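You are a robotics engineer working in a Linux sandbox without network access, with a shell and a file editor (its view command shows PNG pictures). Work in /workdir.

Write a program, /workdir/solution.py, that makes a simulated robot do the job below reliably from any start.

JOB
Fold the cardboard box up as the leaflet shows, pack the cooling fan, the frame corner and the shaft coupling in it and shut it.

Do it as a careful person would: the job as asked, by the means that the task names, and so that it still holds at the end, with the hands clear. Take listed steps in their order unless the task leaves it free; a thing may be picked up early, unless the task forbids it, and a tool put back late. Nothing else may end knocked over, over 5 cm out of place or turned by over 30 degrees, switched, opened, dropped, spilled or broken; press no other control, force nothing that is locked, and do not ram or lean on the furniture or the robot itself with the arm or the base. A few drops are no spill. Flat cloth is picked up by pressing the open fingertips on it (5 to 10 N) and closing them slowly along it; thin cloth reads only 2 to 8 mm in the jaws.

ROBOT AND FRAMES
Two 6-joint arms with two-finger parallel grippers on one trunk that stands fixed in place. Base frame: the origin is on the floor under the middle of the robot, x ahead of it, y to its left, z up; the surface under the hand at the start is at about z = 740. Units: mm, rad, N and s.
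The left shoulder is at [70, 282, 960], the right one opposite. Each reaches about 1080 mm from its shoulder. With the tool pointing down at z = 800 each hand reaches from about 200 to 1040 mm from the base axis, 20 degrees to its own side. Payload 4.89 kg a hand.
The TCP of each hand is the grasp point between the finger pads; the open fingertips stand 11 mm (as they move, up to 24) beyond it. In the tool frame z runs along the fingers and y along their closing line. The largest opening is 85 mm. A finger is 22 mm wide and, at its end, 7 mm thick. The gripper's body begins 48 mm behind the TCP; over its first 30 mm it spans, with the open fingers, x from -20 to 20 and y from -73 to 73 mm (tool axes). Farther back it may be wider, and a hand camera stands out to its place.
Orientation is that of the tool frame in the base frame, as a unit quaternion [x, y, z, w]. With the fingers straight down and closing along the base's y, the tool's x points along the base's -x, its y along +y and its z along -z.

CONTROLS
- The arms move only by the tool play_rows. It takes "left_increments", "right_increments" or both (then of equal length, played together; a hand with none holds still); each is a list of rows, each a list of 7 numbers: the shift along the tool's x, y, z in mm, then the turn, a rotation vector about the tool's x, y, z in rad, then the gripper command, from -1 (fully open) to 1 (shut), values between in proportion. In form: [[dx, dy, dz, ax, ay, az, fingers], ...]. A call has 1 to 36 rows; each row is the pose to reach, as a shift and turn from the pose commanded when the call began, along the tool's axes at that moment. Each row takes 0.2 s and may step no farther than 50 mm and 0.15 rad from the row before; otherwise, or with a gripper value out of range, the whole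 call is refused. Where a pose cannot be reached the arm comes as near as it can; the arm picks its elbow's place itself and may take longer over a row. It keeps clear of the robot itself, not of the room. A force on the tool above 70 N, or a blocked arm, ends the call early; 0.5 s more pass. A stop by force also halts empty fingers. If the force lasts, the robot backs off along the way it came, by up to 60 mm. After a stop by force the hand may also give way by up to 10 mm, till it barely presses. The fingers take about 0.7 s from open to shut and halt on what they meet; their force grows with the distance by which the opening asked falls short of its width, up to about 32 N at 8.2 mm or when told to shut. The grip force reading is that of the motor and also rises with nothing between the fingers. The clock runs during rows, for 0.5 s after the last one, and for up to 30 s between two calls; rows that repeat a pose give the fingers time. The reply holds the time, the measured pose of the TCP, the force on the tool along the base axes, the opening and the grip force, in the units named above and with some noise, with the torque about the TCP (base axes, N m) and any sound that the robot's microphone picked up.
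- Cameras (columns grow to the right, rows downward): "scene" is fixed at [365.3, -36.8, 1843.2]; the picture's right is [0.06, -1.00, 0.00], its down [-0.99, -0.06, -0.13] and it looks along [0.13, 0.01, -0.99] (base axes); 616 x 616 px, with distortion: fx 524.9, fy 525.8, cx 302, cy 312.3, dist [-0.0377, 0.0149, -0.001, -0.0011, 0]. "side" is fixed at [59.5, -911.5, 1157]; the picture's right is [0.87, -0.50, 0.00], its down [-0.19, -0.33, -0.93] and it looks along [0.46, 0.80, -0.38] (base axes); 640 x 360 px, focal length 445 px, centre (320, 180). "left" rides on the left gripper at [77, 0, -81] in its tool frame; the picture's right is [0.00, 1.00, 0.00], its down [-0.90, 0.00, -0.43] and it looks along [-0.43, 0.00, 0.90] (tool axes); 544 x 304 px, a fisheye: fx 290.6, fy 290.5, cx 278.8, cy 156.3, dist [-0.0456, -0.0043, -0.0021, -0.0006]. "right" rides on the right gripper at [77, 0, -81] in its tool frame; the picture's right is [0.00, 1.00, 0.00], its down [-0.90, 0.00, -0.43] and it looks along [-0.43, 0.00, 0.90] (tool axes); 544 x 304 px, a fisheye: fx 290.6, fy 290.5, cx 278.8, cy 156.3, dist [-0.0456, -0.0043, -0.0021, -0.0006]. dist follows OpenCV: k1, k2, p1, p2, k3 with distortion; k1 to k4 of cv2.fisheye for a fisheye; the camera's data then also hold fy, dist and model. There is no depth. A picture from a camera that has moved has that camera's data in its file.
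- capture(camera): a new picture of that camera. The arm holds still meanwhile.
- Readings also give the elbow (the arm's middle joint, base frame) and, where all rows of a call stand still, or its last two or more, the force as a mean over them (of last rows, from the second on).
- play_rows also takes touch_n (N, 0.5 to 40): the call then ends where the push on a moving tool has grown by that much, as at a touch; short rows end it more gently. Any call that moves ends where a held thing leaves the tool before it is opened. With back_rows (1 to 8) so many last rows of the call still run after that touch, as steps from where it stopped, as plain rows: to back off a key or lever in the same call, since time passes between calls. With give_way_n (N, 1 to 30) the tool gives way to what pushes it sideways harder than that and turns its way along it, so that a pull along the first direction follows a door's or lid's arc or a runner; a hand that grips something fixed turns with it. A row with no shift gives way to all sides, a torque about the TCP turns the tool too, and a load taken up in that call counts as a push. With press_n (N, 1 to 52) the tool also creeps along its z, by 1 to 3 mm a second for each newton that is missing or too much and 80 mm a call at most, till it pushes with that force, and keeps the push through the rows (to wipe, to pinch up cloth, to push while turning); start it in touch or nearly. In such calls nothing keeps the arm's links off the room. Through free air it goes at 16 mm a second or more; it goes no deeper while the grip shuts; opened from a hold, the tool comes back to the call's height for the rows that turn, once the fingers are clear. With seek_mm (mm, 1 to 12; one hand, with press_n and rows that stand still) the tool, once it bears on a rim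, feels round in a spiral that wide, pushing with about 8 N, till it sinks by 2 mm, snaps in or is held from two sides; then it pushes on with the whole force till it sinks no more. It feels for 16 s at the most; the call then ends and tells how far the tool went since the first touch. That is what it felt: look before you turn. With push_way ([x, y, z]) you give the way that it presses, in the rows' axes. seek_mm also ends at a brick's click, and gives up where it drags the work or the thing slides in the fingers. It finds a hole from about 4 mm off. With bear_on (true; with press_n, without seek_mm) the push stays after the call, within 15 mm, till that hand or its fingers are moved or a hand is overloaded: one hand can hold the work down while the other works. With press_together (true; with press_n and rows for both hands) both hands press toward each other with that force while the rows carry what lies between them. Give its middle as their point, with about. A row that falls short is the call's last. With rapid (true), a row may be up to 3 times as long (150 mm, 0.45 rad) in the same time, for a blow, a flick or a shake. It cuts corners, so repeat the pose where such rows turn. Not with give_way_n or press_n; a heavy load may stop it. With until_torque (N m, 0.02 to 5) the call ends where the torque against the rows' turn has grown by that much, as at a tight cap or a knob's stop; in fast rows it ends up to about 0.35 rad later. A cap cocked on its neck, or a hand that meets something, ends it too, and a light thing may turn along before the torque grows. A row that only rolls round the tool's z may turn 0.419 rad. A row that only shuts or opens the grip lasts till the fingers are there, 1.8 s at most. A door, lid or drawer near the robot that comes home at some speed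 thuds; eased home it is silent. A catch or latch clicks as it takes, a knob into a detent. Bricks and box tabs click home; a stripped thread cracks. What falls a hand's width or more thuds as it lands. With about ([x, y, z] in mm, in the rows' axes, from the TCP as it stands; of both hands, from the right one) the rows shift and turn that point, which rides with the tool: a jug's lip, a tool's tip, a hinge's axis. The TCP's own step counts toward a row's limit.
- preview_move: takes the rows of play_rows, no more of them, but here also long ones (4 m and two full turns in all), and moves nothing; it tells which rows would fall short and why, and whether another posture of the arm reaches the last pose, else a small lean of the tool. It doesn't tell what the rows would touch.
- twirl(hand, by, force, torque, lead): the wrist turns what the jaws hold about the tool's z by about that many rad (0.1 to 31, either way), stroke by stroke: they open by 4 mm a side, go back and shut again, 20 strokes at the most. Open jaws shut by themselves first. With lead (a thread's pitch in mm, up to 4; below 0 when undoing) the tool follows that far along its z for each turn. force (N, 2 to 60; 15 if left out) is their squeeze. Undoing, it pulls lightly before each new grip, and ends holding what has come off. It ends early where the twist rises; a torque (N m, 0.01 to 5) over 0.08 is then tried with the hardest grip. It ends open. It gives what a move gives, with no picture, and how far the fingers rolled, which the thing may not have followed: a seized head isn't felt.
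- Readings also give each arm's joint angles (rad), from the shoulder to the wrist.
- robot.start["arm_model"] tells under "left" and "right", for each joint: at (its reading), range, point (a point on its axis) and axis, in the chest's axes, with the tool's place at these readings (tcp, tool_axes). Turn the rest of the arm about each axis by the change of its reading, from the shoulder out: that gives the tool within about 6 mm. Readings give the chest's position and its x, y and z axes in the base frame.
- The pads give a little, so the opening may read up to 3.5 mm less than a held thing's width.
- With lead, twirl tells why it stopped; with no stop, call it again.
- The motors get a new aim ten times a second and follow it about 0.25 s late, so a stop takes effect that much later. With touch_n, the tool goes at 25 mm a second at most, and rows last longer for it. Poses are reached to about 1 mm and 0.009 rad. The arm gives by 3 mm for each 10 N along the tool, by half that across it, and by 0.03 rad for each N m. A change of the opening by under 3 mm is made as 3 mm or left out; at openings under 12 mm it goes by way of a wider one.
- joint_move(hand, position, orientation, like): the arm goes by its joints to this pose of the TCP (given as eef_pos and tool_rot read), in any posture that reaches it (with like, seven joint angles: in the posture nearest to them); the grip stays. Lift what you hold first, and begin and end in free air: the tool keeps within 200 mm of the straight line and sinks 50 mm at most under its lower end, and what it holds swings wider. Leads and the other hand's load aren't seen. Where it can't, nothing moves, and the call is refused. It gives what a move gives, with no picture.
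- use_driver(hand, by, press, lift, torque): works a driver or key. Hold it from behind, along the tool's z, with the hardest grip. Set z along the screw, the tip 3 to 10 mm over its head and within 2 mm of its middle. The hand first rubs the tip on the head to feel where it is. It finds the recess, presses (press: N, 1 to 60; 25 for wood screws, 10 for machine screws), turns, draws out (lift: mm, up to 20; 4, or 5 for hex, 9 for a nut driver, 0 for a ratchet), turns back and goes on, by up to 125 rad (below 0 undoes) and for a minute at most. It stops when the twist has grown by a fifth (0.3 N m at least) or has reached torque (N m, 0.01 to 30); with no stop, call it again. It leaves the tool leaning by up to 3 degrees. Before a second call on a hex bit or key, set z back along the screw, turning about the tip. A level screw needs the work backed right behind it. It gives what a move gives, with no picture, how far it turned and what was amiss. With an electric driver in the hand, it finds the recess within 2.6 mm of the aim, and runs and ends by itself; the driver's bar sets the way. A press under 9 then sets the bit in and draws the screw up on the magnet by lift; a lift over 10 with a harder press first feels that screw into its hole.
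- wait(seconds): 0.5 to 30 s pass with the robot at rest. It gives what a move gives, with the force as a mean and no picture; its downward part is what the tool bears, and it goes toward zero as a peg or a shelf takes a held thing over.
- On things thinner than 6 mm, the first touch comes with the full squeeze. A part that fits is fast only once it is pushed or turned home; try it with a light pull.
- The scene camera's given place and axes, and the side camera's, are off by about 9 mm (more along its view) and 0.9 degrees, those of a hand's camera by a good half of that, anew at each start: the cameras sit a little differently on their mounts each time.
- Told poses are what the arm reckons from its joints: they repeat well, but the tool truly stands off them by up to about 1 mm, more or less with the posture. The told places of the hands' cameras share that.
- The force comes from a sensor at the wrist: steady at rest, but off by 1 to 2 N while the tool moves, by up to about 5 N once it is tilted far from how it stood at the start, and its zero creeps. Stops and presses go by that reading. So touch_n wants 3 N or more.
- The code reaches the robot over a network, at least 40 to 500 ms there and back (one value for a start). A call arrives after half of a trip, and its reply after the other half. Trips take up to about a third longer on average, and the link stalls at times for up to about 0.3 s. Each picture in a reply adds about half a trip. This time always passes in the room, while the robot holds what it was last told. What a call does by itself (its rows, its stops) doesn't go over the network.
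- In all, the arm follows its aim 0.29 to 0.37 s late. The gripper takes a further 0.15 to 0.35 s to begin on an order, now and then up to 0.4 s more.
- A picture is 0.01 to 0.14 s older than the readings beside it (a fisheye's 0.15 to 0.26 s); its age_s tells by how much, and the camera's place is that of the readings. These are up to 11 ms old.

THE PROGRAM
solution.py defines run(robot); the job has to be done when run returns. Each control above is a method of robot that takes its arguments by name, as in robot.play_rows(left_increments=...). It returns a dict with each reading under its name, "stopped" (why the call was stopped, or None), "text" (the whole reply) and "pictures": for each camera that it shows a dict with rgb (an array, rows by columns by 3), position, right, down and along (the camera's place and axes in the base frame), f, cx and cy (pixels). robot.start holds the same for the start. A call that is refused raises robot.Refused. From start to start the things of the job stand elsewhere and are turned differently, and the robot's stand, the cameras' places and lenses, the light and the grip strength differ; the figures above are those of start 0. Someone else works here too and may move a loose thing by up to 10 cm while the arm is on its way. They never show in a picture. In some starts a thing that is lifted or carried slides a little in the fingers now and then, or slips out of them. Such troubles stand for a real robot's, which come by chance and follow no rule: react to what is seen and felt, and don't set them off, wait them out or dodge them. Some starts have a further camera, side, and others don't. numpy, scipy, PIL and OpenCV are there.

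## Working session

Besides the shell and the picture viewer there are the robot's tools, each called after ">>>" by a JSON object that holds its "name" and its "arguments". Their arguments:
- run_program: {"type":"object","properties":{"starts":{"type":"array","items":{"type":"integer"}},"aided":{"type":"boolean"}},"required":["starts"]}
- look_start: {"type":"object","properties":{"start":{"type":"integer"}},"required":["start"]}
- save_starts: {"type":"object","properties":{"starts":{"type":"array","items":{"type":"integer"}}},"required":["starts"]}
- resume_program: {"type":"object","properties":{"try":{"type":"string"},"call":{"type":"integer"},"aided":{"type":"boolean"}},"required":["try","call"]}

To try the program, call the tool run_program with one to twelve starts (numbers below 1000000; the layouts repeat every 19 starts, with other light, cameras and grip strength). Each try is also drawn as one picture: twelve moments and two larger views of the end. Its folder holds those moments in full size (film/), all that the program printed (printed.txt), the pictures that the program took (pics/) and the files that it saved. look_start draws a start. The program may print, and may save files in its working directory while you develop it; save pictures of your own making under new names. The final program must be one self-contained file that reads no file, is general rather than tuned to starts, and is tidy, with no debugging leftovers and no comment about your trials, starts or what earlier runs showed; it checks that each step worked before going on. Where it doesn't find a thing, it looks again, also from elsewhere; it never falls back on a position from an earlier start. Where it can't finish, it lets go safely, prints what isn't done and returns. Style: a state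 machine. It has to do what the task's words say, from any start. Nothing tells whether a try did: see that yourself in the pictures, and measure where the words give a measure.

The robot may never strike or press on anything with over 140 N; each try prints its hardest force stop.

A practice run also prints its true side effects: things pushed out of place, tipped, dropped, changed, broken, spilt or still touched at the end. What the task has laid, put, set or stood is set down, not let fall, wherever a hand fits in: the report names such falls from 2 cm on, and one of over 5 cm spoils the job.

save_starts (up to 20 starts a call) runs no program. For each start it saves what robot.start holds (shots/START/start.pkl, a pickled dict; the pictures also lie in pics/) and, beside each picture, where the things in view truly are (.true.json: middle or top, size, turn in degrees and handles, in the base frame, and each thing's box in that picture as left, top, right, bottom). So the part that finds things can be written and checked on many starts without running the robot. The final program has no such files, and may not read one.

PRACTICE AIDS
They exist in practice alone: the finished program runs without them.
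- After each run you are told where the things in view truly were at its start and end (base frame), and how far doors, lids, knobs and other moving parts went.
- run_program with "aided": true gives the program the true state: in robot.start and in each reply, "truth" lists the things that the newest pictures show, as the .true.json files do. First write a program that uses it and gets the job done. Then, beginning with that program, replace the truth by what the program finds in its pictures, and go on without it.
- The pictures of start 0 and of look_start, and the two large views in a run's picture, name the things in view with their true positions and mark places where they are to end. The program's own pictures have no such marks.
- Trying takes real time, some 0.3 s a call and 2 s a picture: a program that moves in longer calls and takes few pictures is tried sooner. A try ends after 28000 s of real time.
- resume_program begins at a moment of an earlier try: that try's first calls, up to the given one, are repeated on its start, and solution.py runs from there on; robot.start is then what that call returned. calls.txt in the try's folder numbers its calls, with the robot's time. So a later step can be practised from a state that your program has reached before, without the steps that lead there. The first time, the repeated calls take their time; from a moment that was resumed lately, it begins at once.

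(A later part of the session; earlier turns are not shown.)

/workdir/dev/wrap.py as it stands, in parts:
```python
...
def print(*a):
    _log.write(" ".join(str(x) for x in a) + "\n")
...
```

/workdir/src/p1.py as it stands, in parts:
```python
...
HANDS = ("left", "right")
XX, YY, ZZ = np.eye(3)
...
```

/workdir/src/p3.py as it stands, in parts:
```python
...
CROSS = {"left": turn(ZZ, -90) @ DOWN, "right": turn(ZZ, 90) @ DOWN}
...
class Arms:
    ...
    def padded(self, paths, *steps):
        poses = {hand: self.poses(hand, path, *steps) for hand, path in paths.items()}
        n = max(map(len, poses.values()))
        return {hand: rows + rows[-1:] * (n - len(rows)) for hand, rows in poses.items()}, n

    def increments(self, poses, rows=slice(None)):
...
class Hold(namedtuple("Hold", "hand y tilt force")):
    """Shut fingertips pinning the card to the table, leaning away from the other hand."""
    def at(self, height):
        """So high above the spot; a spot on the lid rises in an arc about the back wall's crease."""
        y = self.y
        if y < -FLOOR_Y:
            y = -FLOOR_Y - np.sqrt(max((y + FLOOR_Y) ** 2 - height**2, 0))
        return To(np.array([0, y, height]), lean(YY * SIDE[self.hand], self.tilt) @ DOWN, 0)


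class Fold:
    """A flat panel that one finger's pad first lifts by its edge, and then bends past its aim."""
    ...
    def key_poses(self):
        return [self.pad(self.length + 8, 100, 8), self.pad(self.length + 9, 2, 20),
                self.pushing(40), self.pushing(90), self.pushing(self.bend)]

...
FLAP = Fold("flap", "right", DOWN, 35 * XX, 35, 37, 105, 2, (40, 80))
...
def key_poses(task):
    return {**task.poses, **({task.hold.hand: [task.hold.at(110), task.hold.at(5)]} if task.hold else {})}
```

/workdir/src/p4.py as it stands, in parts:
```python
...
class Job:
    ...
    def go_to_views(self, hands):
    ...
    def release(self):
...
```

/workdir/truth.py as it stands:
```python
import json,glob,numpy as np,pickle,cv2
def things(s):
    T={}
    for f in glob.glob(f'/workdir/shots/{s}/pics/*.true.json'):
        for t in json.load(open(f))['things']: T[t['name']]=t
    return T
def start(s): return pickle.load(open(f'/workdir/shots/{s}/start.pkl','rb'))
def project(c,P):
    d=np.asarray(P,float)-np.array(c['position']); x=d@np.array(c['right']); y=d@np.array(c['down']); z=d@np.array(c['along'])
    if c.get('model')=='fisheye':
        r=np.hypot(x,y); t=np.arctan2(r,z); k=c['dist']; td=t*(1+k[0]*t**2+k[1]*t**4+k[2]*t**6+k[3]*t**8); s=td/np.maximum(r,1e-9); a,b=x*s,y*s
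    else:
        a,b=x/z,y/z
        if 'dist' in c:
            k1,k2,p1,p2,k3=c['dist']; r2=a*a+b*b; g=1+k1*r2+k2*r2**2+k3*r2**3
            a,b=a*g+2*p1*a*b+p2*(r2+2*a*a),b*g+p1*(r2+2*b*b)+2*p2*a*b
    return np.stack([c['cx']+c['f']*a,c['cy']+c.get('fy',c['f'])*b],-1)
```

```bash
cd /workdir && cat src/p2.py; cat mk.sh; cat dev/wrap.py; cat sm.sh; cat dev/x4.py
```

```text
# ---------------------------------------------------------------------------------------------
# Seeing

def sample(image, uv):
    uv = np.asarray(uv, np.float32)
    grid = uv if uv.ndim == 3 else uv[None]
    out = cv2.remap(image, grid[..., 0], grid[..., 1], cv2.INTER_LINEAR)
    return out if uv.ndim == 3 else out[0]


def fill(mask, polygon, value=1):
    cv2.fillPoly(mask, [np.round(np.asarray(polygon) * 16).astype(np.int32)], value, shift=4)


def disc(radius):
    return cv2.getStructuringElement(cv2.MORPH_ELLIPSE, (2 * radius + 1,) * 2)


class Camera:
    """What is learnt of a camera: the error of its mount (mm, mrad) and the colour of white in it."""

    def __init__(self, name):
        self.name, self.fix, self.tint = name, np.zeros(6), None
        self.spread = [9, 9, 14, 12, 12, 12] if name == "scene" else [4, 4, 5, 7, 7, 7]


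class View:
    """A picture, scaled so that the card is white, with the place it was taken from."""

    def __init__(self, camera, picture):
        self.camera, self.data = camera, picture
        self.position = np.array(picture["position"], float)
        self.axes = np.array([picture[k] for k in ("right", "down", "along")], float)
        rgb = np.asarray(picture["rgb"], np.float32)
        least = cv2.blur(rgb, (5, 5)).min(2)
        white = np.median(rgb[least >= np.percentile(least, 97)], 0)
        self.white = white if camera.tint is None else camera.tint * (white / camera.tint).max()
        self.rgb = (rgb / self.white).astype(np.float32)
        smooth = cv2.GaussianBlur(self.rgb, (0, 0), 0.6)
        low, high = smooth.min(2), smooth.max(2)
        neutral = np.minimum(low / 0.4, 1) - 2.5 * (high - low) / (high + 0.1)
        self.card = low - high / 2 + neutral / 2
        self.lit = (high > 0.25).astype(np.float32)
        self.whiteness = np.clip((neutral - 0.68) * 5, -1, 1) * self.lit

    def colours(self):
        """Brightness, and how much bluer and greener than red each pixel is (log ratios)."""
        r, g, b = cv2.split(cv2.GaussianBlur(self.rgb, (0, 0), 1) + 0.02)
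        return np.maximum(np.maximum(r, g), b), np.log(b / r), np.log(g / r)

    def project(self, points, fix=None):
        fix = self.camera.fix if fix is None else fix
        d = (np.asarray(points, float) - self.position) @ self.axes.T - fix[:3]
        x, y, z = np.moveaxis(d @ Rotation.from_rotvec(fix[3:] / 1000).as_matrix(), -1, 0)
        data = self.data
        k = data.get("dist", np.zeros(5))
        if data.get("model") == "fisheye":
            r = np.maximum(np.hypot(x, y), 1e-9)
            t = np.minimum(np.arctan2(r, z), 1.45)
            scale = t * (1 + t**2 * (k[0] + t**2 * (k[1] + t**2 * (k[2] + t**2 * k[3])))) / r
            a, b = x * scale, y * scale
        else:
            z = np.maximum(z, np.hypot(x, y) / 1.3)
            a, b = x / z, y / z
            r2 = a * a + b * b
            g = 1 + r2 * (k[0] + r2 * (k[1] + r2 * k[4]))
            a, b = (a * g + 2 * k[2] * a * b + k[3] * (r2 + 2 * a * a),
                    b * g + k[2] * (r2 + 2 * b * b) + 2 * k[3] * a * b)
        return np.stack([data["cx"] + data["f"] * a, data["cy"] + data.get("fy", data["f"]) * b], -1)

    def from_above(self, image, centre, reach, cell, height=0):
        """The image laid on a level plane: rows run along the base's y, columns along its x."""
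        steps = np.arange(-reach, reach + cell / 2, cell)
        x, y = np.meshgrid(centre[0] + steps, centre[1] + steps)
        return sample(image, self.project(np.stack([x, y, 0 * x + TABLE_Z + height], -1)))

    def cast(self, points):
        """Where points of the base frame seem to lie on the table."""
        ray = points - self.position
        return (self.position + ray * (TABLE_Z - self.position[2]) / ray[:, 2:])[:, :2]

    def facing(self, pose, axes, point):
        """The sine of the angle at which a panel is seen; negative from its outer side."""
        return unit(self.position - placed(pose, point)) @ turn(ZZ, pose[2]) @ axes[:, 2]

    def box_mask(self, shape, pose):
        mask = np.zeros(self.card.shape, np.uint8)
        for outline in panel_outlines(shape):
            fill(mask, self.project(placed(pose, outline)))
        return mask


def search_box(views, shape, guess, reach, sweep):
    """Coarse pose of the box near a guess, by matching its silhouette with what is card-white."""
    cell, half = 4, 90
    plans = [view.from_above(view.whiteness, guess, reach + half * cell, cell, CARD) for view in views]
    outlines = panel_outlines(shape)
    best = (-np.inf, guess)
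    for angle in guess[2] + np.arange(-sweep, sweep + 1, 3):
        scores = 0
        for view, plan in zip(views, plans):
            inside = np.zeros((2 * half + 1,) * 2, np.uint8)
            for outline in outlines:
                seen = view.cast(placed((guess[0], guess[1], angle), outline))
                fill(inside, (seen - guess[:2]) / cell + half)
            ring = cv2.dilate(inside, disc(5)) - inside
            template = inside / max(inside.sum(), 1) - ring / max(ring.sum(), 1)
            scores = scores + cv2.matchTemplate(plan, template.astype(np.float32), cv2.TM_CCORR)
        _, score, _, at = cv2.minMaxLoc(scores)
        if score > best[0]:
            best = (score, np.r_[guess[:2] + np.array(at) * cell - reach, wrap(angle)])
    return best[1]


def scan_crease(views, shape, pose, name, angles):
    """The angle of one crease at which the box's silhouette best covers what is card-white."""
    scores = [sum((view.whiteness * view.box_mask({**shape, name: angle}, pose)).sum() for view in views)
              for angle in angles]
    return angles[int(np.argmax(scores))]


class EdgeMatch:
    """Points of the box's silhouette in a view, each with the card's edge found near it."""

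    def __init__(self, view, shape, pose, span):
        self.view = view
        frames = panel_frames(shape)
        mask = view.box_mask(shape, pose)
        names, flat, at, normals = [], [], [], []
        for name, (points, ways) in EDGES.items():
            R, t = frames[name]
            facing = view.facing(pose, R, points.mean(0) @ R.T + t)
            if abs(facing) > 0.15 and name != "floor":
                face = points + ZZ * np.sign(facing) * CARD / 2
                seen, ahead = (view.project(placed(pose, p @ R.T + t)) for p in (face, face + ways))
                normal = (ahead - seen)[:, ::-1] * (1, -1)
                normal /= np.linalg.norm(normal, axis=1, keepdims=True).clip(1e-6)
                names += [name] * len(points)
                flat.append(face)
                at.append(seen)
                normals.append(normal * np.sign(cv2.contourArea(seen.astype(np.float32), oriented=True)))
        flat, at, normals = np.vstack(flat), np.vstack(at), np.vstack(normals)

        def along_normal(image, steps):
            return sample(image, at[:, None] + np.asarray(steps)[:, None] * normals[:, None])

        keep = along_normal(mask, [2.5, 4, 6]).max(1) == 0
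        keep &= along_normal(mask, [-2.5, -4]).min(1) == 1
        keep &= along_normal(view.lit, [-4, -2, 2, 4]).min(1) > 0.9
        steps = np.arange(-span - 2, span + 2.1, 0.5)
        profile = along_normal(view.card, steps)
        fall = sum(profile[:, k:k - 8 or None] * w
                   for k, w in enumerate([0.2, 0.3, 0.3, 0.2, 0, -0.2, -0.3, -0.3, -0.2]))
        steps = steps[4:-4]
        rows = np.arange(len(at))
        i = np.argmax((fall * (1 - 0.3 * (steps / span) ** 2))[:, 1:-1], 1) + 1
        before, peak, after = (fall[rows, i + k] for k in (-1, 0, 1))
        offset = steps[i] + np.clip(0.25 * (after - before) / (2 * peak - before - after).clip(1e-6), -0.5, 0.5)
        self.expected = keep.sum()
        keep &= peak > 0.15
        self.names, self.flat, self.normals = np.array(names)[keep], flat[keep], normals[keep]
        self.found = (at + offset[:, None] * normals)[keep]

    def errors(self, frames, pose, fix=None):
        points = self.flat.copy()
        for name in set(self.names):
            rows = self.names == name
            points[rows] = points[rows] @ frames[name][0].T + frames[name][1]
        return ((self.view.project(placed(pose, points), fix) - self.found) * self.normals).sum(1)


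class BoxFit:
    """Pose and crease angles that best explain the box's edges in some views.

    The mounts of the cameras in `calibrate` are corrected along with them.  `quality` is the
    share of the silhouette that lies on edges of card."""

    def __init__(self, views, shape, pose, calibrate=(), spans=(12, 6, 3)):
        bent = [name for name in shape if shape[name]]
        usual = np.r_[[shape[name] for name in bent], np.zeros(6 * len(calibrate))]
        spread = np.concatenate([[2.0] * len(bent)] + [camera.spread for camera in calibrate])
        values = np.concatenate([pose, usual[:len(bent)]] + [camera.fix for camera in calibrate])

        def unpack(v):
            return v[:3], dict(zip(bent, v[3:])), dict(zip(calibrate, v[3 + len(bent):].reshape(-1, 6)))

        def errors(v, scale):
            at, angles, fixes = unpack(v)
            frames = panel_frames(angles)
            e = np.concatenate([m.errors(frames, at, fixes.get(m.view.camera)) for m in matches])
            soft = np.sign(e) * scale * np.sqrt(np.log1p((e / scale) ** 2))
            return np.r_[soft, (v[3:] - usual) / spread, (v[:3] - pose) / 50]

        self.pose, self.shape = np.array(pose, float), dict(shape)
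        for span in spans:
            matches = [EdgeMatch(view, self.shape, self.pose, span) for view in views]
            values = least_squares(errors, values, args=(span / 3,), max_nfev=8, ftol=1e-3).x
            self.pose, self.shape, fixes = unpack(values)
            for camera, fix in fixes.items():
                camera.fix = fix
        frames = panel_frames(self.shape)
        matched = np.array([(abs(m.errors(frames, self.pose)) < 1.5).sum() for m in matches])
        expected = np.array([m.expected for m in matches])
        self.qualities = matched / np.maximum(expected, 50)
        self.quality = matched.sum() / max(expected.sum(), 50)


Part = namedtuple("Part", "name size height slot")
FAN = Part("cooling fan", 40, 20, (50, -4))
CORNER = Part("frame corner", 42, 28, (-2, -4))
COUPLING = Part("shaft coupling", 25, 30, (-52, -4))
PARTS = (FAN, CORNER, COUPLING)
Sighting = namedtuple("Sighting", "score at turn")


def ramp(values, zero, one):
    return np.clip((values - zero) / (one - zero), 0, 1).astype(np.float32)


class PartFinder:
    """Scores each spot of the table round a centre for how much it looks like one of the parts."""

    CELL, HALF, STAND = 1.5, 24, 7

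    def __init__(self, view, hidden, centre, reach):
        self.view, self.centre = view, np.asarray(centre[:2], float)
        self.reach = self.CELL * round(reach / self.CELL)
        self.shown = (1 - hidden).astype(np.float32)
        if view.camera.name in HANDS:
            rows, columns = np.indices(hidden.shape)
            self.shown *= (rows < 205) | ((abs(columns - view.data["cx"]) < 75) & (rows < 285))
        value, blue, green = view.colours()
        wood = min(np.percentile(blue, 35), -0.3)
        self.light = np.clip(np.log(value / np.median(value)), -1.1, 0.4).astype(np.float32)
        self.grey = ramp(blue, 0.72 * wood, 0.5 * wood) * ramp(blue, 0.11, 0.05) * ramp(green, 0.25, 0.15)
        self.red = ramp(green - blue / 2, -0.08, -0.2)
        self.x, self.y = np.meshgrid(*[np.arange(-self.HALF, self.HALF + 1) * self.CELL] * 2)
        self.radius = np.hypot(self.x, self.y)

    def plan(self, feature, *heights):
        """A feature from above, as far as it shows at all of these heights."""
        reach = self.reach + self.HALF * self.CELL
        return np.min([self.view.from_above(feature * self.shown, self.centre, reach, self.CELL, self.STAND + z)
                       for z in heights], 0)

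    @staticmethod
    def mean(plan, region):
        return cv2.matchTemplate(plan, (region / region.sum()).astype(np.float32), cv2.TM_CCORR)

    def squares(self):
        for angle in range(-45, 45, 3):
            c, s = cs(angle)
            yield angle, abs(c * self.x + s * self.y), abs(c * self.y - s * self.x)

    def fan(self):
        """A pale hub among black blades, in a dark square frame with four bright screws."""
        light = self.plan(self.light, FAN.height)
        hub = self.mean(light, self.radius < 7) - self.mean(light, abs(self.radius - 14) < 4)
        spots = cv2.morphologyEx(light, cv2.MORPH_TOPHAT, disc(3))
        for angle, a, b in self.squares():
            yield angle, 0.6 * hub + 0.5 * self.mean(spots, np.hypot(a - 16.3, b - 16.3) < 2)

    def corner(self):
        """A pale grey square."""
        around = (self.plan(self.grey, 3, 14) + self.plan(self.grey, 3, 14, CORNER.height)) / 2
        body = around * (1 - self.plan(ramp(self.light, -0.6, -0.9), 20))
        for angle, a, b in self.squares():
            edge = np.maximum(a, b) - CORNER.size / 2
            inside = ramp(edge, self.CELL / 2, -self.CELL / 2)
            yield angle, self.mean(body, inside) - self.mean(around, (1 - inside) * (edge < 6))

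    def coupling(self):
        """A grey disc with a dark bore, over a red ring."""
        light, grey = self.plan(self.light, COUPLING.height), self.plan(self.grey, COUPLING.height)
        red = self.plan(self.red, COUPLING.height / 2)
        bore = self.mean(light, abs(self.radius - 8.5) < 2.5) - self.mean(light, self.radius < 3.3)
        top = self.mean(grey, self.radius < 12.5) - self.mean(grey, abs(self.radius - 15.5) < 2.5)
        ringed = 0.45 + 0.55 * ramp(self.mean(red, self.radius < 18), 0, 0.05)
        band = ramp(self.mean(red, np.exp(-(self.radius / 9) ** 2)), 0, 0.4)
        yield 0, ringed * (0.5 * bore.clip(0, 1) + 0.4 * top.clip(0, 1)) + 0.3 * band

    def find(self, part):
        best = Sighting(-np.inf, self.centre, 0)
        for angle, scores in {FAN: self.fan, CORNER: self.corner, COUPLING: self.coupling}[part]():
            _, score, _, at = cv2.minMaxLoc(scores)
            if score > best.score:
                best = Sighting(score, self.centre + np.array(at) * self.CELL - self.reach, angle)
        return best


class Site:
    """A map of the table: where it has been seen to be bare."""

    CELL, CORNER, SIZE = 4.0, np.array([0.0, -1000.0]), (500, 300)

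    def __init__(self):
        rows, columns = np.indices(self.SIZE)
        self.points = np.stack([columns, rows], -1) * self.CELL + self.CORNER
        self.bare = np.zeros(self.SIZE, np.uint8)
        self.under_box = np.zeros(self.SIZE, np.uint8)

    def add(self, view):
        value, blue, green = view.colours()
        wood = (blue < -0.2) & (blue > -0.95) & (green < -0.04) & (green > -0.36) & (value > 0.42)
        mat = (green > 0.25) & (blue < green + 0.03) & (value > 0.2)
        seen = sample((wood | mat).astype(np.float32),
                      view.project(np.dstack([self.points, np.full(self.SIZE, TABLE_Z)])))
        near = np.linalg.norm(self.points - view.position[:2], axis=2) < 1.7 * (view.position[2] - TABLE_Z)
        self.bare |= cv2.morphologyEx(((seen > 0.5) & near).astype(np.uint8), cv2.MORPH_OPEN, disc(1))

    def add_blank(self, pose):
        for outline in panel_outlines({}):
            fill(self.under_box, (placed(pose, outline)[:, :2] - self.CORNER) / self.CELL)

    def depth(self, mask):
        """Distance from a region's border, positive inside."""
        inner, outer = (cv2.distanceTransform(m.astype(np.uint8), cv2.DIST_L2, 5) for m in (mask, ~mask))
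        return (inner - outer - np.where(mask, 0.5, -0.5)).astype(np.float32) * self.CELL

    def update(self):
        free = cv2.morphologyEx(self.bare | self.under_box, cv2.MORPH_CLOSE, disc(2))
        labels = cv2.connectedComponents(free)[1]
        free = labels == np.bincount(labels[self.under_box > 0]).argmax()
        table = np.zeros(self.SIZE, np.uint8)
        cv2.fillConvexPoly(table, cv2.convexHull(cv2.findNonZero(self.bare * free)), 1)
        before_edge = (np.cumsum(cv2.erode(table, disc(2)), 1) == 0) & table.any(1, keepdims=True)
        self.room, self.footing = self.depth(free | before_edge), self.depth(table > 0)

    def least(self, field, poses, points):
        """For each pose of the box, the least of a field over points of the box frame."""
        at = placed(np.asarray(poses, float).T[:, :, None], np.broadcast_to(points, (len(poses), *points.shape)))
        return sample(field, (at - self.CORNER) / self.CELL).min(1)


#!/bin/bash
# mk.sh [config lines]   dev build;  SNAP=file to resume;  EXTRA=file with hook code
cd /workdir
python3 - "$@" <<'P'
import sys,os
s=''.join(open(f'src/p{i}.py').read()+('\n' if i<4 else '') for i in (1,2,3,4))
c='\n'.join(sys.argv[1:])
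if os.environ.get('SNAP'): c+=f"\nRESUME={open(os.environ['SNAP'],'rb').read()!r}"
if os.environ.get('EXTRA'): c+='\n'+open(os.environ['EXTRA']).read()
s+=open('dev/wrap.py').read().replace('#CONFIG',c)
open('solution.py','w').write(s); compile(s,'solution.py','exec')
P


# ======== development wrapper ========
import pickle, base64, zlib, time, builtins, traceback
np.set_printoptions(precision=1, suppress=True, linewidth=200)
_log = open("log.txt", "w", buffering=1)
def print(*a):
    _log.write(" ".join(str(x) for x in a) + "\n")
STOP = None
RESUME = None
VERBOSE = 1
HOOK = None
#CONFIG

class Proxy:
    def __init__(s, robot):
        s.r = robot; s.start = robot.start; s.Refused = robot.Refused; s.n = 0; s.T = {}; s.t = 0; s.seen = {}; s.job = None; s.pics = 0
        s.upd(robot.start)
    def upd(s, r):
        s.t = r.get("time_s", s.t)
        for t in r.get("truth") or []: s.T[t["name"].replace("cardboard box ", "")] = t
    def __getattr__(s, name):
        f = getattr(s.r, name)
        def g(**kw):
            r = f(**kw); s.n += 1; s.upd(r)
            if name == "capture": s.pics += 1
            if name == "play_rows":
                extra = [l for l in r["text"].split("\n") if l and not l.startswith(("left_", "right_", "chest", "time_s", "left joints", "right joints", "stops so far"))]
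                e = " | ".join(extra).replace("; the commanded pose is now the measured one", "").replace("the force on the tool changed by as much as was asked; the commanded pose now lies on the row's line, as far along as the tool got", "touch")
                if VERBOSE > 1 or (e and "touch" not in e):
                    a = s.job.arms; old = a.reading; a.reading = r; tip = lambda h: a.in_frame(*a.measured(h), min(85, max(0, a.width(h)))).tip
                    print(f"    #{s.n} {s.t:.0f}s", *[f"{h[0].upper()} {tip(h)} F{a.force(h)} w{a.width(h):.0f}" for h in HANDS if h + "_increments" in kw], e[:260], s.angles() if VERBOSE > 1 else "", f"tilt {s.T['cardboard box']['tilt']}" if s.T.get("cardboard box", {}).get("tilt") else "")
                    a.reading = old
            return r
        return g
    def angles(s):
        a = {n.replace(" wall", "").replace("left ", "F.").replace("right ", "N.").replace("wall top", "rim"): round(t["now"]) for n, t in s.T.items() if "now" in t and abs(t["now"] - s.seen.get(n, 0)) > 1.5}
        s.seen.update({n: t["now"] for n, t in s.T.items() if "now" in t and abs(t["now"] - s.seen.get(n, 0)) > 1.5})
        return " ".join(f"{k}={v}" for k, v in a.items())
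    def box(s):
        b = s.T.get("cardboard box")
        return None if b is None else np.array([*b["centre"][:2], b["yaw"] % 360 - 180])

_BoxFit = BoxFit
class BoxFit(_BoxFit):
    def __init__(s, views, shape, pose, *a, **k):
        t = time.process_time()
        super().__init__(views, shape, pose, *a, **k)
        b = PX.box()
        print(f"  #{PX.n} {PX.t:.0f}s fit {'+'.join(v.camera.name[0] for v in views)} q{s.quality:.2f} {np.round(s.qualities * 100)} {s.pose} moved {s.pose - pose}", f"err {s.pose - b}" if b is not None else "",
              {n: round(v) for n, v in s.shape.items() if abs(v - shape[n]) > 4} or "", PX.angles(), f"{time.process_time() - t:.1f}s")

class DevPlanner(Planner):
    def best_place(s, state, shape, pose, margin):
        t = time.process_time(); n = PX.n
        p = super().best_place(state, shape, pose, margin)
        print(f"  plan {state.name} from {pose} margin {s.work_margin(TASKS[state], [pose])} to {p}", "" if p is None else f"work {s.work_margin(TASKS[state], [p])} body {s.body_margin(shape, [p])}", f"{PX.n - n} previews {time.process_time() - t:.1f}s")
        return p
Planner = DevPlanner

class DevJob(Job):
    def sight(s, view, part, centre, reach):
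        r = super().sight(view, part, centre, reach)
        t = PX.T.get(part.name)
        print(f"  sight {part.name} {view.camera.name} {r.score:.2f} {r.at} {r.turn}", "" if t is None else f"err {r.at - t['centre'][:2]} yaw {t.get('yaw')}")
        return r

def snapshot(job):
    d = {k: v for k, v in job.__dict__.items() if k not in ("robot", "arms", "planner", "steps", "site", "cameras", "state", "held", "hints", "packed", "failures", "carried", "empty_view")}
    return dict(plain=d, state=job.state.name, held=job.held and tuple(job.held), hints={p.name: v for p, v in job.hints.items()}, packed=[p.name for p in job.packed],
                cams={n: (c.fix, c.tint) for n, c in job.cameras.items()}, site=(job.site.bare, job.site.under_box), aims=job.arms.aims, clicks=job.arms.clicks, model=PX.start.get("arm_model"), chest=PX.start.get("chest position"))

def run(robot):
    global PX
    PX = Proxy(robot)
    snap = pickle.loads(zlib.decompress(base64.b64decode(RESUME))) if RESUME else None
    if snap: PX.start = {**robot.start, "arm_model": snap["model"], "chest position": snap["chest"]}
    job = PX.job = DevJob(PX)
    if snap:
        by = {p.name: p for p in PARTS}
        job.__dict__.update(snap["plain"]); job.state = State[snap["state"]]; job.held = snap["held"] and (ON_LID if tuple(snap["held"]) == tuple(ON_LID) else Hold(*snap["held"]))
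        job.hints = {by[n]: v for n, v in snap["hints"].items()}; job.packed = [by[n] for n in snap["packed"]]
        for n, (fix, tint) in snap["cams"].items(): job.cameras[n].fix, job.cameras[n].tint = fix, tint
        job.site.bare, job.site.under_box = snap["site"]; job.site.update()
        job.arms.aims = snap["aims"]; job.arms.clicks = snap.get("clicks", 2 * (job.state.value > State.INNER_WALL.value)); job.arms.frame = job.pose
    class Stop(BaseException): pass
    def wrapped(state, step):
        def f():
            print(f"== {state.name} #{PX.n} {PX.t:.0f}s pics {PX.pics}", PX.angles())
            if job.pose is not None: open(f"snap_{PX.n}_{state.name}.b64", "wb").write(base64.b64encode(zlib.compress(pickle.dumps(snapshot(job)))))
            if STOP and state.name == STOP: raise Stop
            if HOOK: HOOK(job, state)
            return step()
        return f
    job.steps = {k: wrapped(k, v) for k, v in job.steps.items()}
    try: job.run()
    except Stop:
        if HOOK: HOOK(job, None)
    except Exception: print(traceback.format_exc())
    print(f"== end #{PX.n} {PX.t:.0f}s pics {PX.pics}", dict((k[0].name + str(k[1]), v) for k, v in job.failures.items() if v))
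#!/bin/bash
# summary of a run's logs: sm.sh 033 [maxlines]
for d in $(ls -d /workdir/runs/$1_start* | sort -t t -k4 -V); do echo "## $(basename $d)"
grep -v "sight\|^    #" $d/log.txt | grep -v "fit.*q0.[789]\|fit.*q1" | awk '/^== [A-Z]/{printf "%s%s ", substr($2,1,7),$3; n=1; next} {if(n)print ""; n=0; print substr($0,1,170)}' | head -${2:-30}
grep "out of reach\|leant\|thud\|blocked\|limit" $d/log.txt | grep "^    #" | sed 's/\(#[0-9]*\).* w[0-9]* /\1 /; s/ out of reach, approached as far as the arm can//' | cut -c1-170 | head -6
done
STOP='PACK'
def HOOK(job,state):
    if state is State.FAR_WING and 'back' not in job.shape and 'floor' not in job.shape:
        job.state=State.BACK_WALL; job.state=job.fold_back_wall()
```

```bash
cd /workdir && ls; ls tmp | head -100; ls runs | tail -20; ls dev
```

```text
bak
dev
geo.py
lay.py
lib0.py
mk.sh
mont.py
ortho.py
pics
pr.sh
runs
shots
sm.sh
solution.py
src
start0
tmp
truth.py
a.png
b.png
m.py
m0.png
m1.png
m2.png
m2.py
m3.png
m3.py
sol.py
t.py
t1.py
t2.py
t3.py
t4.py
t5.py
027_start5
027_start8
027_start9
028_start17
028_start5
028_start8
029_start5
030_start5
031_start5
032_start5
033_start5
033_start8
033_start9
034_start5
035_start5
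036_start5
037_start5
038_start9
039_start9
040_start9
e1.py
e10.py
e2.py
e3.py
e4.py
e5.py
e6.py
e7.py
e8.py
e9.py
fitview.py
lay.txt
lay_.py
lib.py
vt.py
wrap.py
x1.py
x2.py
x3.py
x4.py
x5.py
```

View /workdir/start0/pics/000_scene.png

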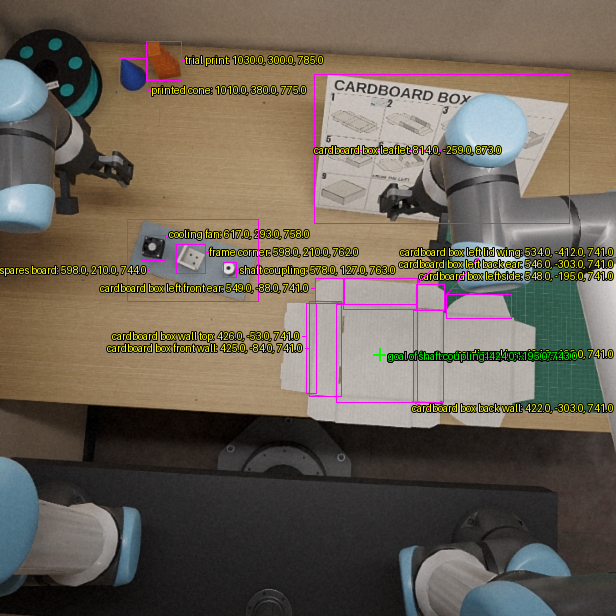

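```bash
cd /workdir && ls -la pics | head -30; ls runs | head -60; find . -iname "*leaf*" | head
```

```text
total 8
drwxr-xr-x  2 agent agent 4096 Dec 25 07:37 .
drwxr-xr-x 10 agent agent 4096 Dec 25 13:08 ..
002_start0
003_start0
004_start0
005_start0
006_start0
007_start5
008_start5
009_start5
010_start5
011_start18
011_start5
012_start5
013_start5
014_start5
015_start5
016_start5
017_start5
018_start5
019_start5
020_start5
021_start5
022_start5
023_start5
024_start5
025_start0
025_start1
025_start10
025_start2
025_start3
025_start4
025_start6
025_start7
025_start8
025_start9
026_start5
027_start5
027_start8
027_start9
028_start17
028_start5
028_start8
029_start5
030_start5
031_start5
032_start5
033_start5
033_start8
033_start9
034_start5
035_start5
036_start5
037_start5
038_start9
039_start9
040_start9
```

```bash
cd /workdir && ls runs/002_start0 runs/002_start0/pics runs/003_start0/pics; ls shots | head -30
```

```text
runs/002_start0:
calls.txt
film
film.png
pics
printed.txt
solution.py

runs/002_start0/pics:
000_left.json
000_left.png
000_right.json
000_right.png
000_scene.json
000_scene.png
000_side.json
000_side.png
003_right.json
003_right.png
006_right.json
006_right.png
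008_right.json
008_right.png
011_right.json
011_right.png
013_right.json
013_right.png
015_right.json
015_right.png
019_right.json
019_right.png
022_right.json
022_right.png
024_right.json
024_right.png

runs/003_start0/pics:
000_left.json
000_left.png
000_right.json
000_right.png
000_scene.json
000_scene.png
000_side.json
000_side.png
007_scene.json
007_scene.png
008_side.json
008_side.png
009_right.json
009_right.png
010_left.json
010_left.png
024_scene.json
024_scene.png
025_side.json
025_side.png
026_right.json
026_right.png
027_left.json
027_left.png
029_scene.json
029_scene.png
0
1
10
11
12
13
14
15
16
17
18
2
3
4
5
6
7
8
9
```

```bash
cd /workdir && python3 -c "
from PIL import Image
import glob
fs=sorted(glob.glob('runs/002_start0/pics/0*_right.png'))[1:]
ims=[Image.open(f) for f in fs]
W=Image.new('RGB',(544*3,304*3))
for i,im in enumerate(ims): W.paste(im,((i%3)*544,(i//3)*304))
W.save('tmp/a.png')"
```

```text
(no output)
```

View /workdir/tmp/a.png

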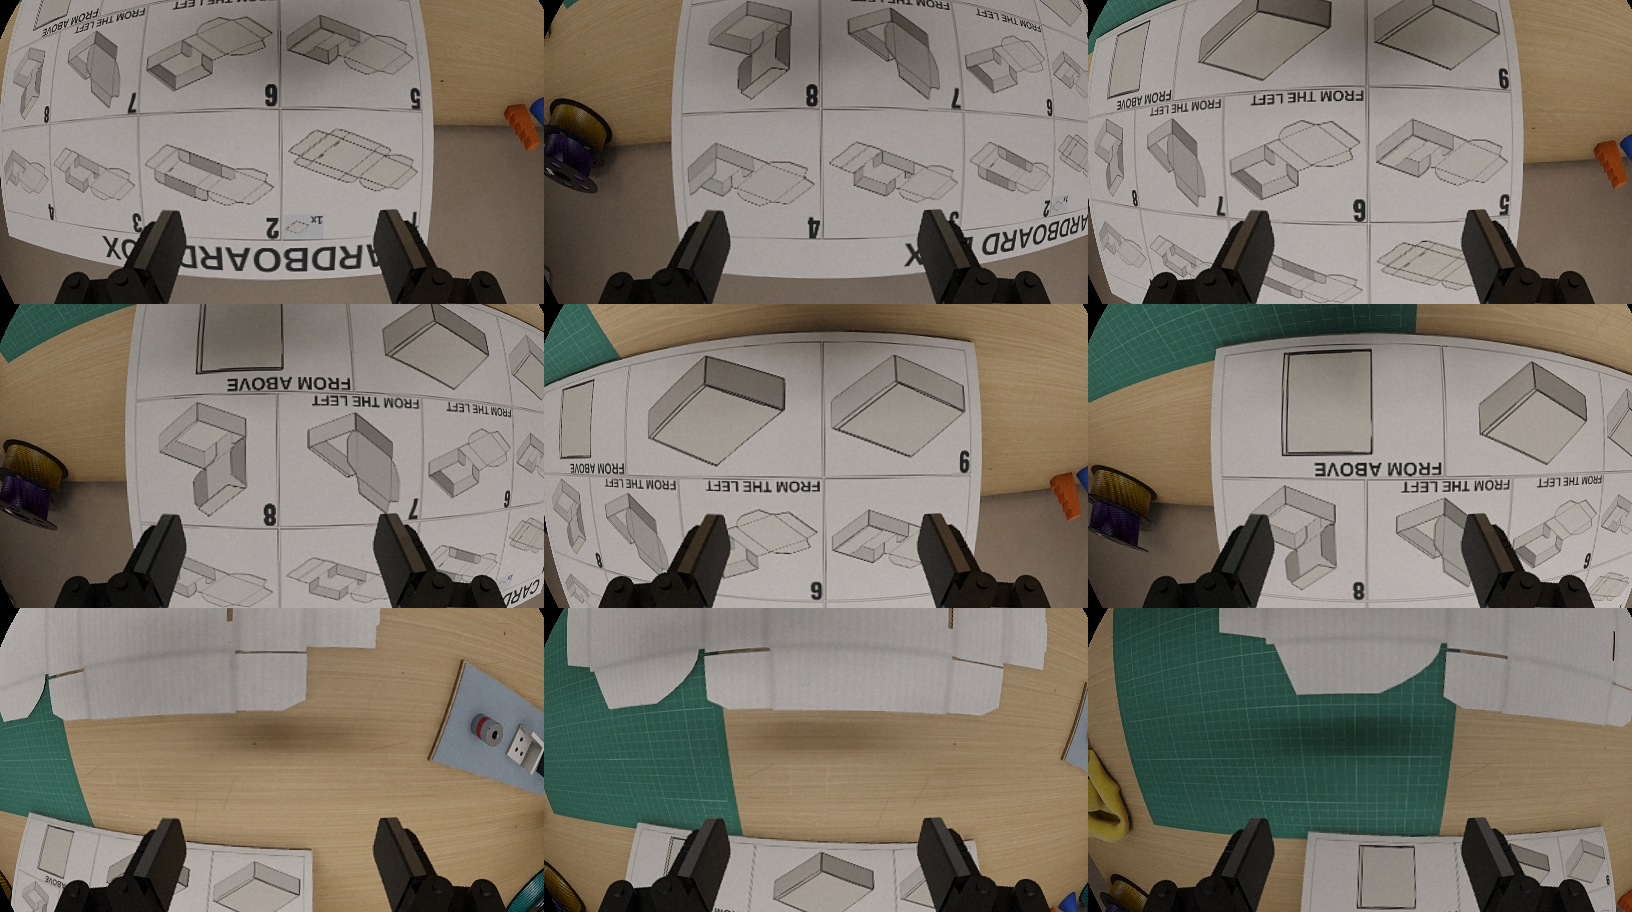

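```bash
cd /workdir && cat dev/lay_.py | head -80; cat dev/lay.txt | head -40; cat dev/x5.py; cat lay.py | head -50
```

```text
LAY=[(0, 424.0, -193.0, -1), (1, 445.0, -116.0, 20), (2, 429.0, -149.0, 26), (3, 506.0, -252.0, 22), (4, 482.0, -260.0, -20), (5, 472.0, -186.0, -6), (6, 456.0, -87.0, -30), (7, 423.0, -250.0, -25), (8, 431.0, -305.0, 35), (9, 420.0, -55.0, 1), (10, 459.0, -273.0, 22), (11, 382.0, -161.0, 10), (12, 397.0, -55.0, -1), (13, 512.0, -220.0, 15), (14, 480.0, -55.0, 19), (15, 428.0, -38.0, 2), (16, 405.0, -161.0, -16), (17, 534.0, -306.0, -3), (18, 412.0, -149.0, 8)]
LAY=[(0, 424.0, -193.0, -1), (1, 445.0, -116.0, 20), (2, 429.0, -149.0, 26), (3, 506.0, -252.0, 22), (4, 482.0, -260.0, -20), (5, 472.0, -186.0, -6), (6, 456.0, -87.0, -30), (7, 423.0, -250.0, -25), (8, 431.0, -305.0, 35), (9, 420.0, -55.0, 1), (10, 459.0, -273.0, 22), (11, 382.0, -161.0, 10), (12, 397.0, -55.0, -1), (13, 512.0, -220.0, 15), (14, 480.0, -55.0, 19), (15, 428.0, -38.0, 2), (16, 405.0, -161.0, -16), (17, 534.0, -306.0, -3), (18, 412.0, -149.0, 8)]
STOP='FAR_WING'
def HOOK(job,state):
    if state: return
    arms=job.arms; job.release(); job.go_to_views(HANDS)
    def tipped(hand,sx,l0,a,y=40,cross=None):
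        R,h=turn(XX,a),np.array([0,-FLOOR_Y,1.5])
        return To(h+R@(np.array([sx*96.5,y,35])-h),R@lean(YY,l0)@CROSS[cross or hand],0)
    places=[(x,y,0) for y in (-330,-200,-70,60) for x in (400,460,530)]
    print(places)
    def row(name,paths): print(f"{name:40s}",' '.join('#' if arms.can_reach(p,paths) else '.' for p in places))
    arms.aims['left']=(np.array([450,420,1000.]),DOWN,85); 
    job.arms.frame=np.zeros(3); arms.sync('left'); arms.travel({'left':[To((450,400,260),DOWN,85)]}); job.arms.frame=job.pose
    for sx in (1,-1):
        for l0 in (20,35,45):
            for cr in HANDS:
                row(f"R tip sx{sx} l{l0} {cr}",{'right':[tipped('right',sx,l0,a,cross=cr) for a in (0,30,60,90)]})
    job.go_to_views(HANDS)
    for tilt,hy,wy in ((42,-170,-232),(25,-170,-232),(18,-170,-232),(18,-170,-250),(10,-170,-250),(18,-155,-250)):
        hold=Hold('left',hy,tilt,45)
        for nm in ('far wing','near wing'):
            f=Fold(nm,'right',CROSS['right'],wy*YY,36,38,176,10,(88,112))
            row(f"hold {tilt} {hy} {wy} {nm}",{'right':f.key_poses(),'left':[hold.at(110),hold.at(5)]})
    hold=Hold('right',-262,42,45)
    for nm in ('far wing','near wing'):
        f=Fold(nm,'left',CROSS['left'],-204*YY,36,38,176,10,(88,112))
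        row(f"swapped {nm}",{'left':f.key_poses(),'right':[hold.at(110),hold.at(5)]})
from truth import *
ims=[]
for s in range(19):
    T=things(s); S=start(s); c=S['pictures']['scene']
    xs=np.arange(1100,100,-2.5); ys=np.arange(600,-900,-2.5)
    X,Y=np.meshgrid(xs,ys,indexing='ij'); P=np.stack([X,Y,X*0+740],-1)
    uv=project(c,P).astype(np.float32); im=cv2.remap(c['rgb'][...,::-1],uv[...,0],uv[...,1],cv2.INTER_LINEAR)
    px=lambda p:(int((600-p[1])/2.5),int((1100-p[0])/2.5))
    for x in range(200,1100,200): cv2.line(im,px((x,600)),px((x,560)),(0,0,255),1)
    for y in range(-800,600,200): cv2.line(im,px((100,y)),px((140,y)),(0,0,255),1)
    cv2.putText(im,str(s),(10,30),0,1,(0,255,255),2); ims.append(im)
    cv2.line(im,px((272,600)),px((272,-900)),(255,0,0),1)
    if 'cardboard box leaflet' not in T: continue
    L=T['cardboard box leaflet']; a=np.radians(L['yaw']); e=np.array([np.cos(a),np.sin(a)]); n=np.array([-e[1],e[0]]); c0=np.array(L['centre'][:2])
    q=[c0+i*210*e+j*96.5*n for i,j in((1,1),(1,-1),(-1,-1),(-1,1))]
    cv2.polylines(im,[np.array([px(p) for p in q])],True,(255,0,255),1)
    b=T['cardboard box']; t=np.radians(b['yaw']-180); R=np.array([[np.cos(t),-np.sin(t)],[np.sin(t),np.cos(t)]]); o=np.array(b['centre'][:2])
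    d=lambda p:-((o+R@p)-c0)@n-96.5
    print(s,o,round((b['yaw'])%360-180),'leaflet yaw',L['yaw']+90,'gap side',round(d([152,-20])),'ears',round(d([152,137])),round(d([152,-137])),'wing',round(d([134,-240])),'grip',S['left_eef_pos'],S['right_eef_pos'],'foot x at y=-100,-300',[round(c0[0]-96.5/n[0]-(y-c0[1])*n[1]/n[0]) for y in(-100,-300)])
ims.append(ims[0]*0)
cv2.imwrite('tmp/a.png',cv2.resize(np.vstack([np.hstack(ims[i:i+4]) for i in range(0,20,4)]),None,fx=.8,fy=.8,interpolation=cv2.INTER_AREA))
```

```bash
cd /workdir && ./sm.sh 033; grep -h "plan " runs/033_start*/log.txt; ls runs/025_start0 runs/033_start9
```

```text
## 033_start5
SURVEY#0 FAR_SID#11 NEAR_SI#28 
  plan NEAR_SIDE from [ 473.7 -186.6   -6.8] margin [-1.4] to [ 510.  -296.6    0. ] work [18.2] body [30.] 1 previews 1.4s
BACK_EA#58 FRONT_E#78 FRONT_W#98 INNER_W#111 FAR_WIN#137 NEAR_WI#155 
  plan NEAR_WING from [ 517.5 -298.9   -1.1] margin [-16.3] to [ 540.  -338.9    0. ] work [28.4] body [32.] 1 previews 0.7s
NEAR_WING: something is in the way of the left hand
NEAR_WI#167 
  plan NEAR_WING from [ 517.6 -298.8   -1.1] margin [-16.1] to [ 540.  -338.8    0. ] work [28.4] body [32.] 1 previews 0.7s
NEAR_WING: something is in the way of the left hand
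NEAR_WI#177 
  plan NEAR_WING from [ 517.6 -298.8   -1.1] margin [-16.] to [ 540.  -338.8    0. ] work [28.4] body [32.] 1 previews 0.7s
NEAR_WING: something is in the way of the left hand
NEAR_WI#187 
  plan NEAR_WING from [ 517.5 -298.9   -1.1] margin [-16.1] to [ 540.  -338.9    0. ] work [28.4] body [32.] 1 previews 0.7s
NEAR_WING: something is in the way of the left hand
NEAR_WI#197 
  plan NEAR_WING from [ 518.1 -298.7   -1.2] margin [-16.1] to [ 540.  -348.7    0. ] work [33.5] body [32.5] 1 previews 0.7s
NEAR_WING: something is in the way of the left hand
  #207 521s fit l+r q0.64 [60. 69.] [ 517.1 -299.3   -1. ] moved [-1.  -0.6  0.2] err [ 0.1 -0.3 -0. ] {'front': 72}  0.2s
Not done: NEAR_WING, FLAP, BACK_WALL, PACK, SHUT
== end #207 521s pics 45 {'NEAR_WING0': 5}
## 033_start8
SURVEY#0 FAR_SID#11 NEAR_SI#28 
  plan NEAR_SIDE from [ 430.7 -305.    34.3] margin [-75.1] to [ 530. -335.    0.] work [17.1] body [28.8] 1 previews 1.3s
BACK_EA#58 FRONT_E#78 FRONT_W#98 INNER_W#111 FAR_WIN#136 NEAR_WI#154 
  #165 388s fit r q0.67 [67.] [ 536.1 -337.1   -0.4] moved [-0.5 -0.4  0.1] err [ 0.1 -1.1 -0.4]   0.1s
  #165 388s fit r q0.67 [67.] [ 536.1 -337.1   -0.4] moved [-0.5 -0.4  0.1] err [ 0.1 -1.1 -0.4]   0.1s
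FLAP#165 
  #176 410s fit r q0.64 [64.] [ 536.7 -336.6   -0.4] moved [ 0.6  0.5 -0. ] err [ 0.7 -0.6 -0.4]   0.1s
  #176 410s fit r q0.64 [64.] [ 536.8 -336.    -0.5] moved [ 0.7 -2.8 -0.1] err [ 0.8  0.  -0.5]   0.1s
BACK_WA#176 
  #181 416s fit l+r q0.64 [62. 66.] [ 536.3 -331.6   -0.6] moved [-0.5  4.3 -0.1] err [ 1.3  4.4 -0.6] {'front': 57, 'rim': 86, 'flap': 43}  0.2s
  #181 416s fit l+r q0.65 [64. 66.] [ 536.2 -331.6   -0.5] moved [-0.7  0.3 -0.1] err [ 1.2  4.4 -0.5] {'front': 57, 'rim': 86, 'flap': 43}  0.2s
BACK_WALL: something is in the way of the left hand
  #187 425s fit l+r q0.61 [60. 61.] [ 536.2 -331.1   -0.6] moved [-0.   0.5 -0. ] err [ 1.2  3.9 -0.6] {'front': 57, 'rim': 86, 'flap': 43}  0.2s
  #187 425s fit l+r q0.61 [60. 61.] [ 536.2 -331.1   -0.6] moved [-0.   0.5 -0. ] err [ 1.2  3.9 -0.6] {'front': 57, 'rim': 86, 'flap': 43}  0.2s
BACK_WA#187 
  #190 425s fit l+r q0.62 [62. 62.] [ 536.2 -331.    -0.6] moved [ 0.   0.1 -0. ] err [ 1.2  4.  -0.6] {'front': 57, 'rim': 86, 'flap': 43}  0.2s
  #190 425s fit l+r q0.62 [62. 62.] [ 536.2 -331.    -0.6] moved [ 0.   0.1 -0. ] err [ 1.2  4.  -0.6] {'front': 57, 'rim': 86, 'flap': 43}  0.2s
  plan BACK_WALL from [ 536.2 -331.    -0.6] margin [25.8] to [ 530. -291.    0.] work [26.] body [64.9] 8 previews 0.4s
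BACK_WALL: something is in the way of the left hand
BACK_WA#205 
  plan BACK_WALL from [ 535.9 -330.5   -0.5] margin [25.9] to [ 530.  -310.5    0. ] work [26.1] body [62.] 3 previews 0.3s
BACK_WALL: something is in the way of the left hand
BACK_WA#218 
  #221 451s fit l+r q0.57 [54. 59.] [ 536.2 -331.9   -0.6] moved [ 0.  -1.7 -0. ] err [ 1.2  4.1 -0.6] {'front': 59, 'rim': 86, 'flap': 44}  0.2s
BACK_WALL: something is in the way of the left hand
  #227 461s fit l+r q0.60 [54. 65.] [ 535.4 -334.8   -0.5] moved [-0.6 -4.8  0.1] err [ 0.4  0.2 -0.5] {'front': 79}  0.2s
  #227 461s fit l+r q0.60 [54. 65.] [ 535.4 -334.8   -0.5] moved [-0.6 -4.8  0.1] err [ 0.4  0.2 -0.5] {'front': 79}  0.2s
  #229 461s fit l+r q0.60 [55. 65.] [ 535.1 -334.8   -0.4] moved [-0.9 -4.7  0.2] err [ 0.1  0.2 -0.4] {'front': 78}  0.2s
  #229 461s fit l+r q0.60 [55. 65.] [ 535.1 -334.8   -0.4] moved [-0.9 -4.7  0.2] err [ 0.1  0.2 -0.4] {'front': 78}  0.2s
BACK_WA#229 
## 033_start9
SURVEY#0 FAR_SID#11 
  plan FAR_SIDE from [420.8 -54.7   1.3] margin [-18.4] to [370.  -54.7   1.3] work [32.5] body [30.] 1 previews 0.2s
NEAR_SI#40 
  plan NEAR_SIDE from [375.  -54.8   1.3] margin [-30.7] to [ 450.  -214.8    0. ] work [33.2] body [27.6] 1 previews 1.3s
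BACK_EA#70 FRONT_E#90 FRONT_W#110 INNER_W#123 FAR_WIN#136 
  #154 369s fit r q0.69 [69.] [ 456.3 -217.1   -1.1] moved [ 4.6 -0.3 -0.2] err [ 1.3 -1.1 -0.1]   0.1s
NEAR_WI#154 
  plan NEAR_WING from [ 456.4 -216.8   -1.2] margin [-99.2] to [440.   63.2   0. ] work [26.4] body [61.3] 1 previews 0.7s
  #183 436s fit r q0.65 [65.] [439.8  62.6   0.4] moved [ 0.5 -0.4  0.3] err [ 0.8 -0.4  0.4] {'far wing': 95}  0.1s
  #183 436s fit r q0.65 [65.] [439.8  62.6   0.4] moved [ 0.5 -0.4  0.3] err [ 0.8 -0.4  0.4] {'far wing': 95}  0.1s
FLAP#183 
  #194 459s fit r q0.64 [64.] [439.6  62.6   0.7] moved [-0.3 -0.1  0.3] err [ 0.6 -0.4 -0.3] {'far wing': 95}  0.1s
  #194 459s fit r q0.64 [64.] [439.6  62.6   0.7] moved [-0.3 -0.1  0.3] err [ 0.6 -0.4 -0.3] {'far wing': 95}  0.1s
BACK_WA#194 
Traceback (most recent call last):
  File "solution.py", line 1514, in run
    try: job.run()
         ~~~~~~~^^
  File "solution.py", line 902, in run
    self.state = self.steps[self.state]()
                 ~~~~~~~~~~~~~~~~~~~~~~^^
  File "solution.py", line 1511, in f
    return step()
  File "solution.py", line 1273, in raise_back_wall
    self.look(back=(0, 90), lid=(0, 30))
    ~~~~~~~~~^^^^^^^^^^^^^^^^^^^^^^^^^^^
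  File "solution.py", line 992, in look
    self.shape.update({name: fit.shape[name] for name in creases})
                             ~~~~~~~~~^^^^^^
KeyError: 'lid'
  plan NEAR_SIDE from [ 473.7 -186.6   -6.8] margin [-1.4] to [ 510.  -296.6    0. ] work [18.2] body [30.] 1 previews 1.4s
  plan NEAR_WING from [ 517.5 -298.9   -1.1] margin [-16.3] to [ 540.  -338.9    0. ] work [28.4] body [32.] 1 previews 0.7s
  plan NEAR_WING from [ 517.6 -298.8   -1.1] margin [-16.1] to [ 540.  -338.8    0. ] work [28.4] body [32.] 1 previews 0.7s
  plan NEAR_WING from [ 517.6 -298.8   -1.1] margin [-16.] to [ 540.  -338.8    0. ] work [28.4] body [32.] 1 previews 0.7s
  plan NEAR_WING from [ 517.5 -298.9   -1.1] margin [-16.1] to [ 540.  -338.9    0. ] work [28.4] body [32.] 1 previews 0.7s
  plan NEAR_WING from [ 518.1 -298.7   -1.2] margin [-16.1] to [ 540.  -348.7    0. ] work [33.5] body [32.5] 1 previews 0.7s
  plan NEAR_SIDE from [ 430.7 -305.    34.3] margin [-75.1] to [ 530. -335.    0.] work [17.1] body [28.8] 1 previews 1.3s
  plan BACK_WALL from [ 536.2 -331.    -0.6] margin [25.8] to [ 530. -291.    0.] work [26.] body [64.9] 8 previews 0.4s
  plan BACK_WALL from [ 535.9 -330.5   -0.5] margin [25.9] to [ 530.  -310.5    0. ] work [26.1] body [62.] 3 previews 0.3s
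  plan FAR_SIDE from [420.8 -54.7   1.3] margin [-18.4] to [370.  -54.7   1.3] work [32.5] body [30.] 1 previews 0.2s
  plan NEAR_SIDE from [375.  -54.8   1.3] margin [-30.7] to [ 450.  -214.8    0. ] work [33.2] body [27.6] 1 previews 1.3s
  plan NEAR_WING from [ 456.4 -216.8   -1.2] margin [-99.2] to [440.   63.2   0. ] work [26.4] body [61.3] 1 previews 0.7s
runs/025_start0:
calls.txt
film
film.png
log.txt
pics
printed.txt
solution.py

runs/033_start9:
calls.txt
film
film.png
log.txt
pics
printed.txt
snap_110_FRONT_WALL.b64
snap_11_FAR_SIDE.b64
snap_123_INNER_WALL.b64
snap_136_FAR_WING.b64
snap_154_NEAR_WING.b64
snap_183_FLAP.b64
snap_194_BACK_WALL.b64
snap_40_NEAR_SIDE.b64
snap_70_BACK_EARS.b64
snap_90_FRONT_EARS.b64
solution.py
```

```bash
cd /workdir && cat > dev/x6.py <<'E'
STOP='FAR_WING'
def HOOK(job,state):
    if state: return
    arms=job.arms; job.release(); job.go_to_views(HANDS)
    xs=(400,450,500,540); ys=(-330,-260,-190,-120,-50,20,80)
    texts=Counter()
    def can(frame,paths):
        here, arms.frame = arms.frame, np.asarray(frame, float)
        a = arms.increments(arms.padded(paths, np.inf, np.inf)[0]); arms.frame=here
        t=job.robot.preview_move(**a)["text"]
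        if "fall short" not in t: return '#'
        l=[x for x in t.split('\n') if 'fall short' in x]
        texts[re.sub(r'[\d.]+','N',' | '.join(l))[:400]]+=1
        m=re.search(r'rows? (\d+)',' '.join(l))
        return m[1][-1] if m else '.'
    def row(name,paths): print(f"{name:44s}",'  '.join(''.join(can((x,y,0),paths) for x in xs) for y in ys))
    print(' '*44,xs,ys)
    for hy,ht,wy in ((-262,42,-204),(-270,35,-200),(-270,50,-200)):
        hold=Hold('right',hy,ht,45)
        for nm in ('near wing','far wing'):
            f=Fold(nm,'left',CROSS['left'],wy*YY,36,38,176,10,(88,112))
            row(f"swapped {hy} {ht} {wy} {nm}",{'left':f.key_poses(),'right':[hold.at(110),hold.at(5)]})
    for tilt,hy,wy in ((20,-170,-232),(15,-165,-250)):
        hold=Hold('left',hy,tilt,45)
        for nm in ('near wing','far wing'):
            f=Fold(nm,'right',CROSS['right'],wy*YY,36,38,176,10,(88,112))
            row(f"hold {tilt} {hy} {wy} {nm}",{'right':f.key_poses(),'left':[hold.at(110),hold.at(5)]})
        row(f"hold {tilt} {hy} flap",{'right':FLAP.key_poses(),'left':[hold.at(110),hold.at(5)]})
    for t,n in texts.most_common(12): print(n,t)
E
SNAP=runs/033_start9/snap_136_FAR_WING.b64 EXTRA=dev/x6.py ./mk.sh "VERBOSE=1"
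```

```text
(no output)
```

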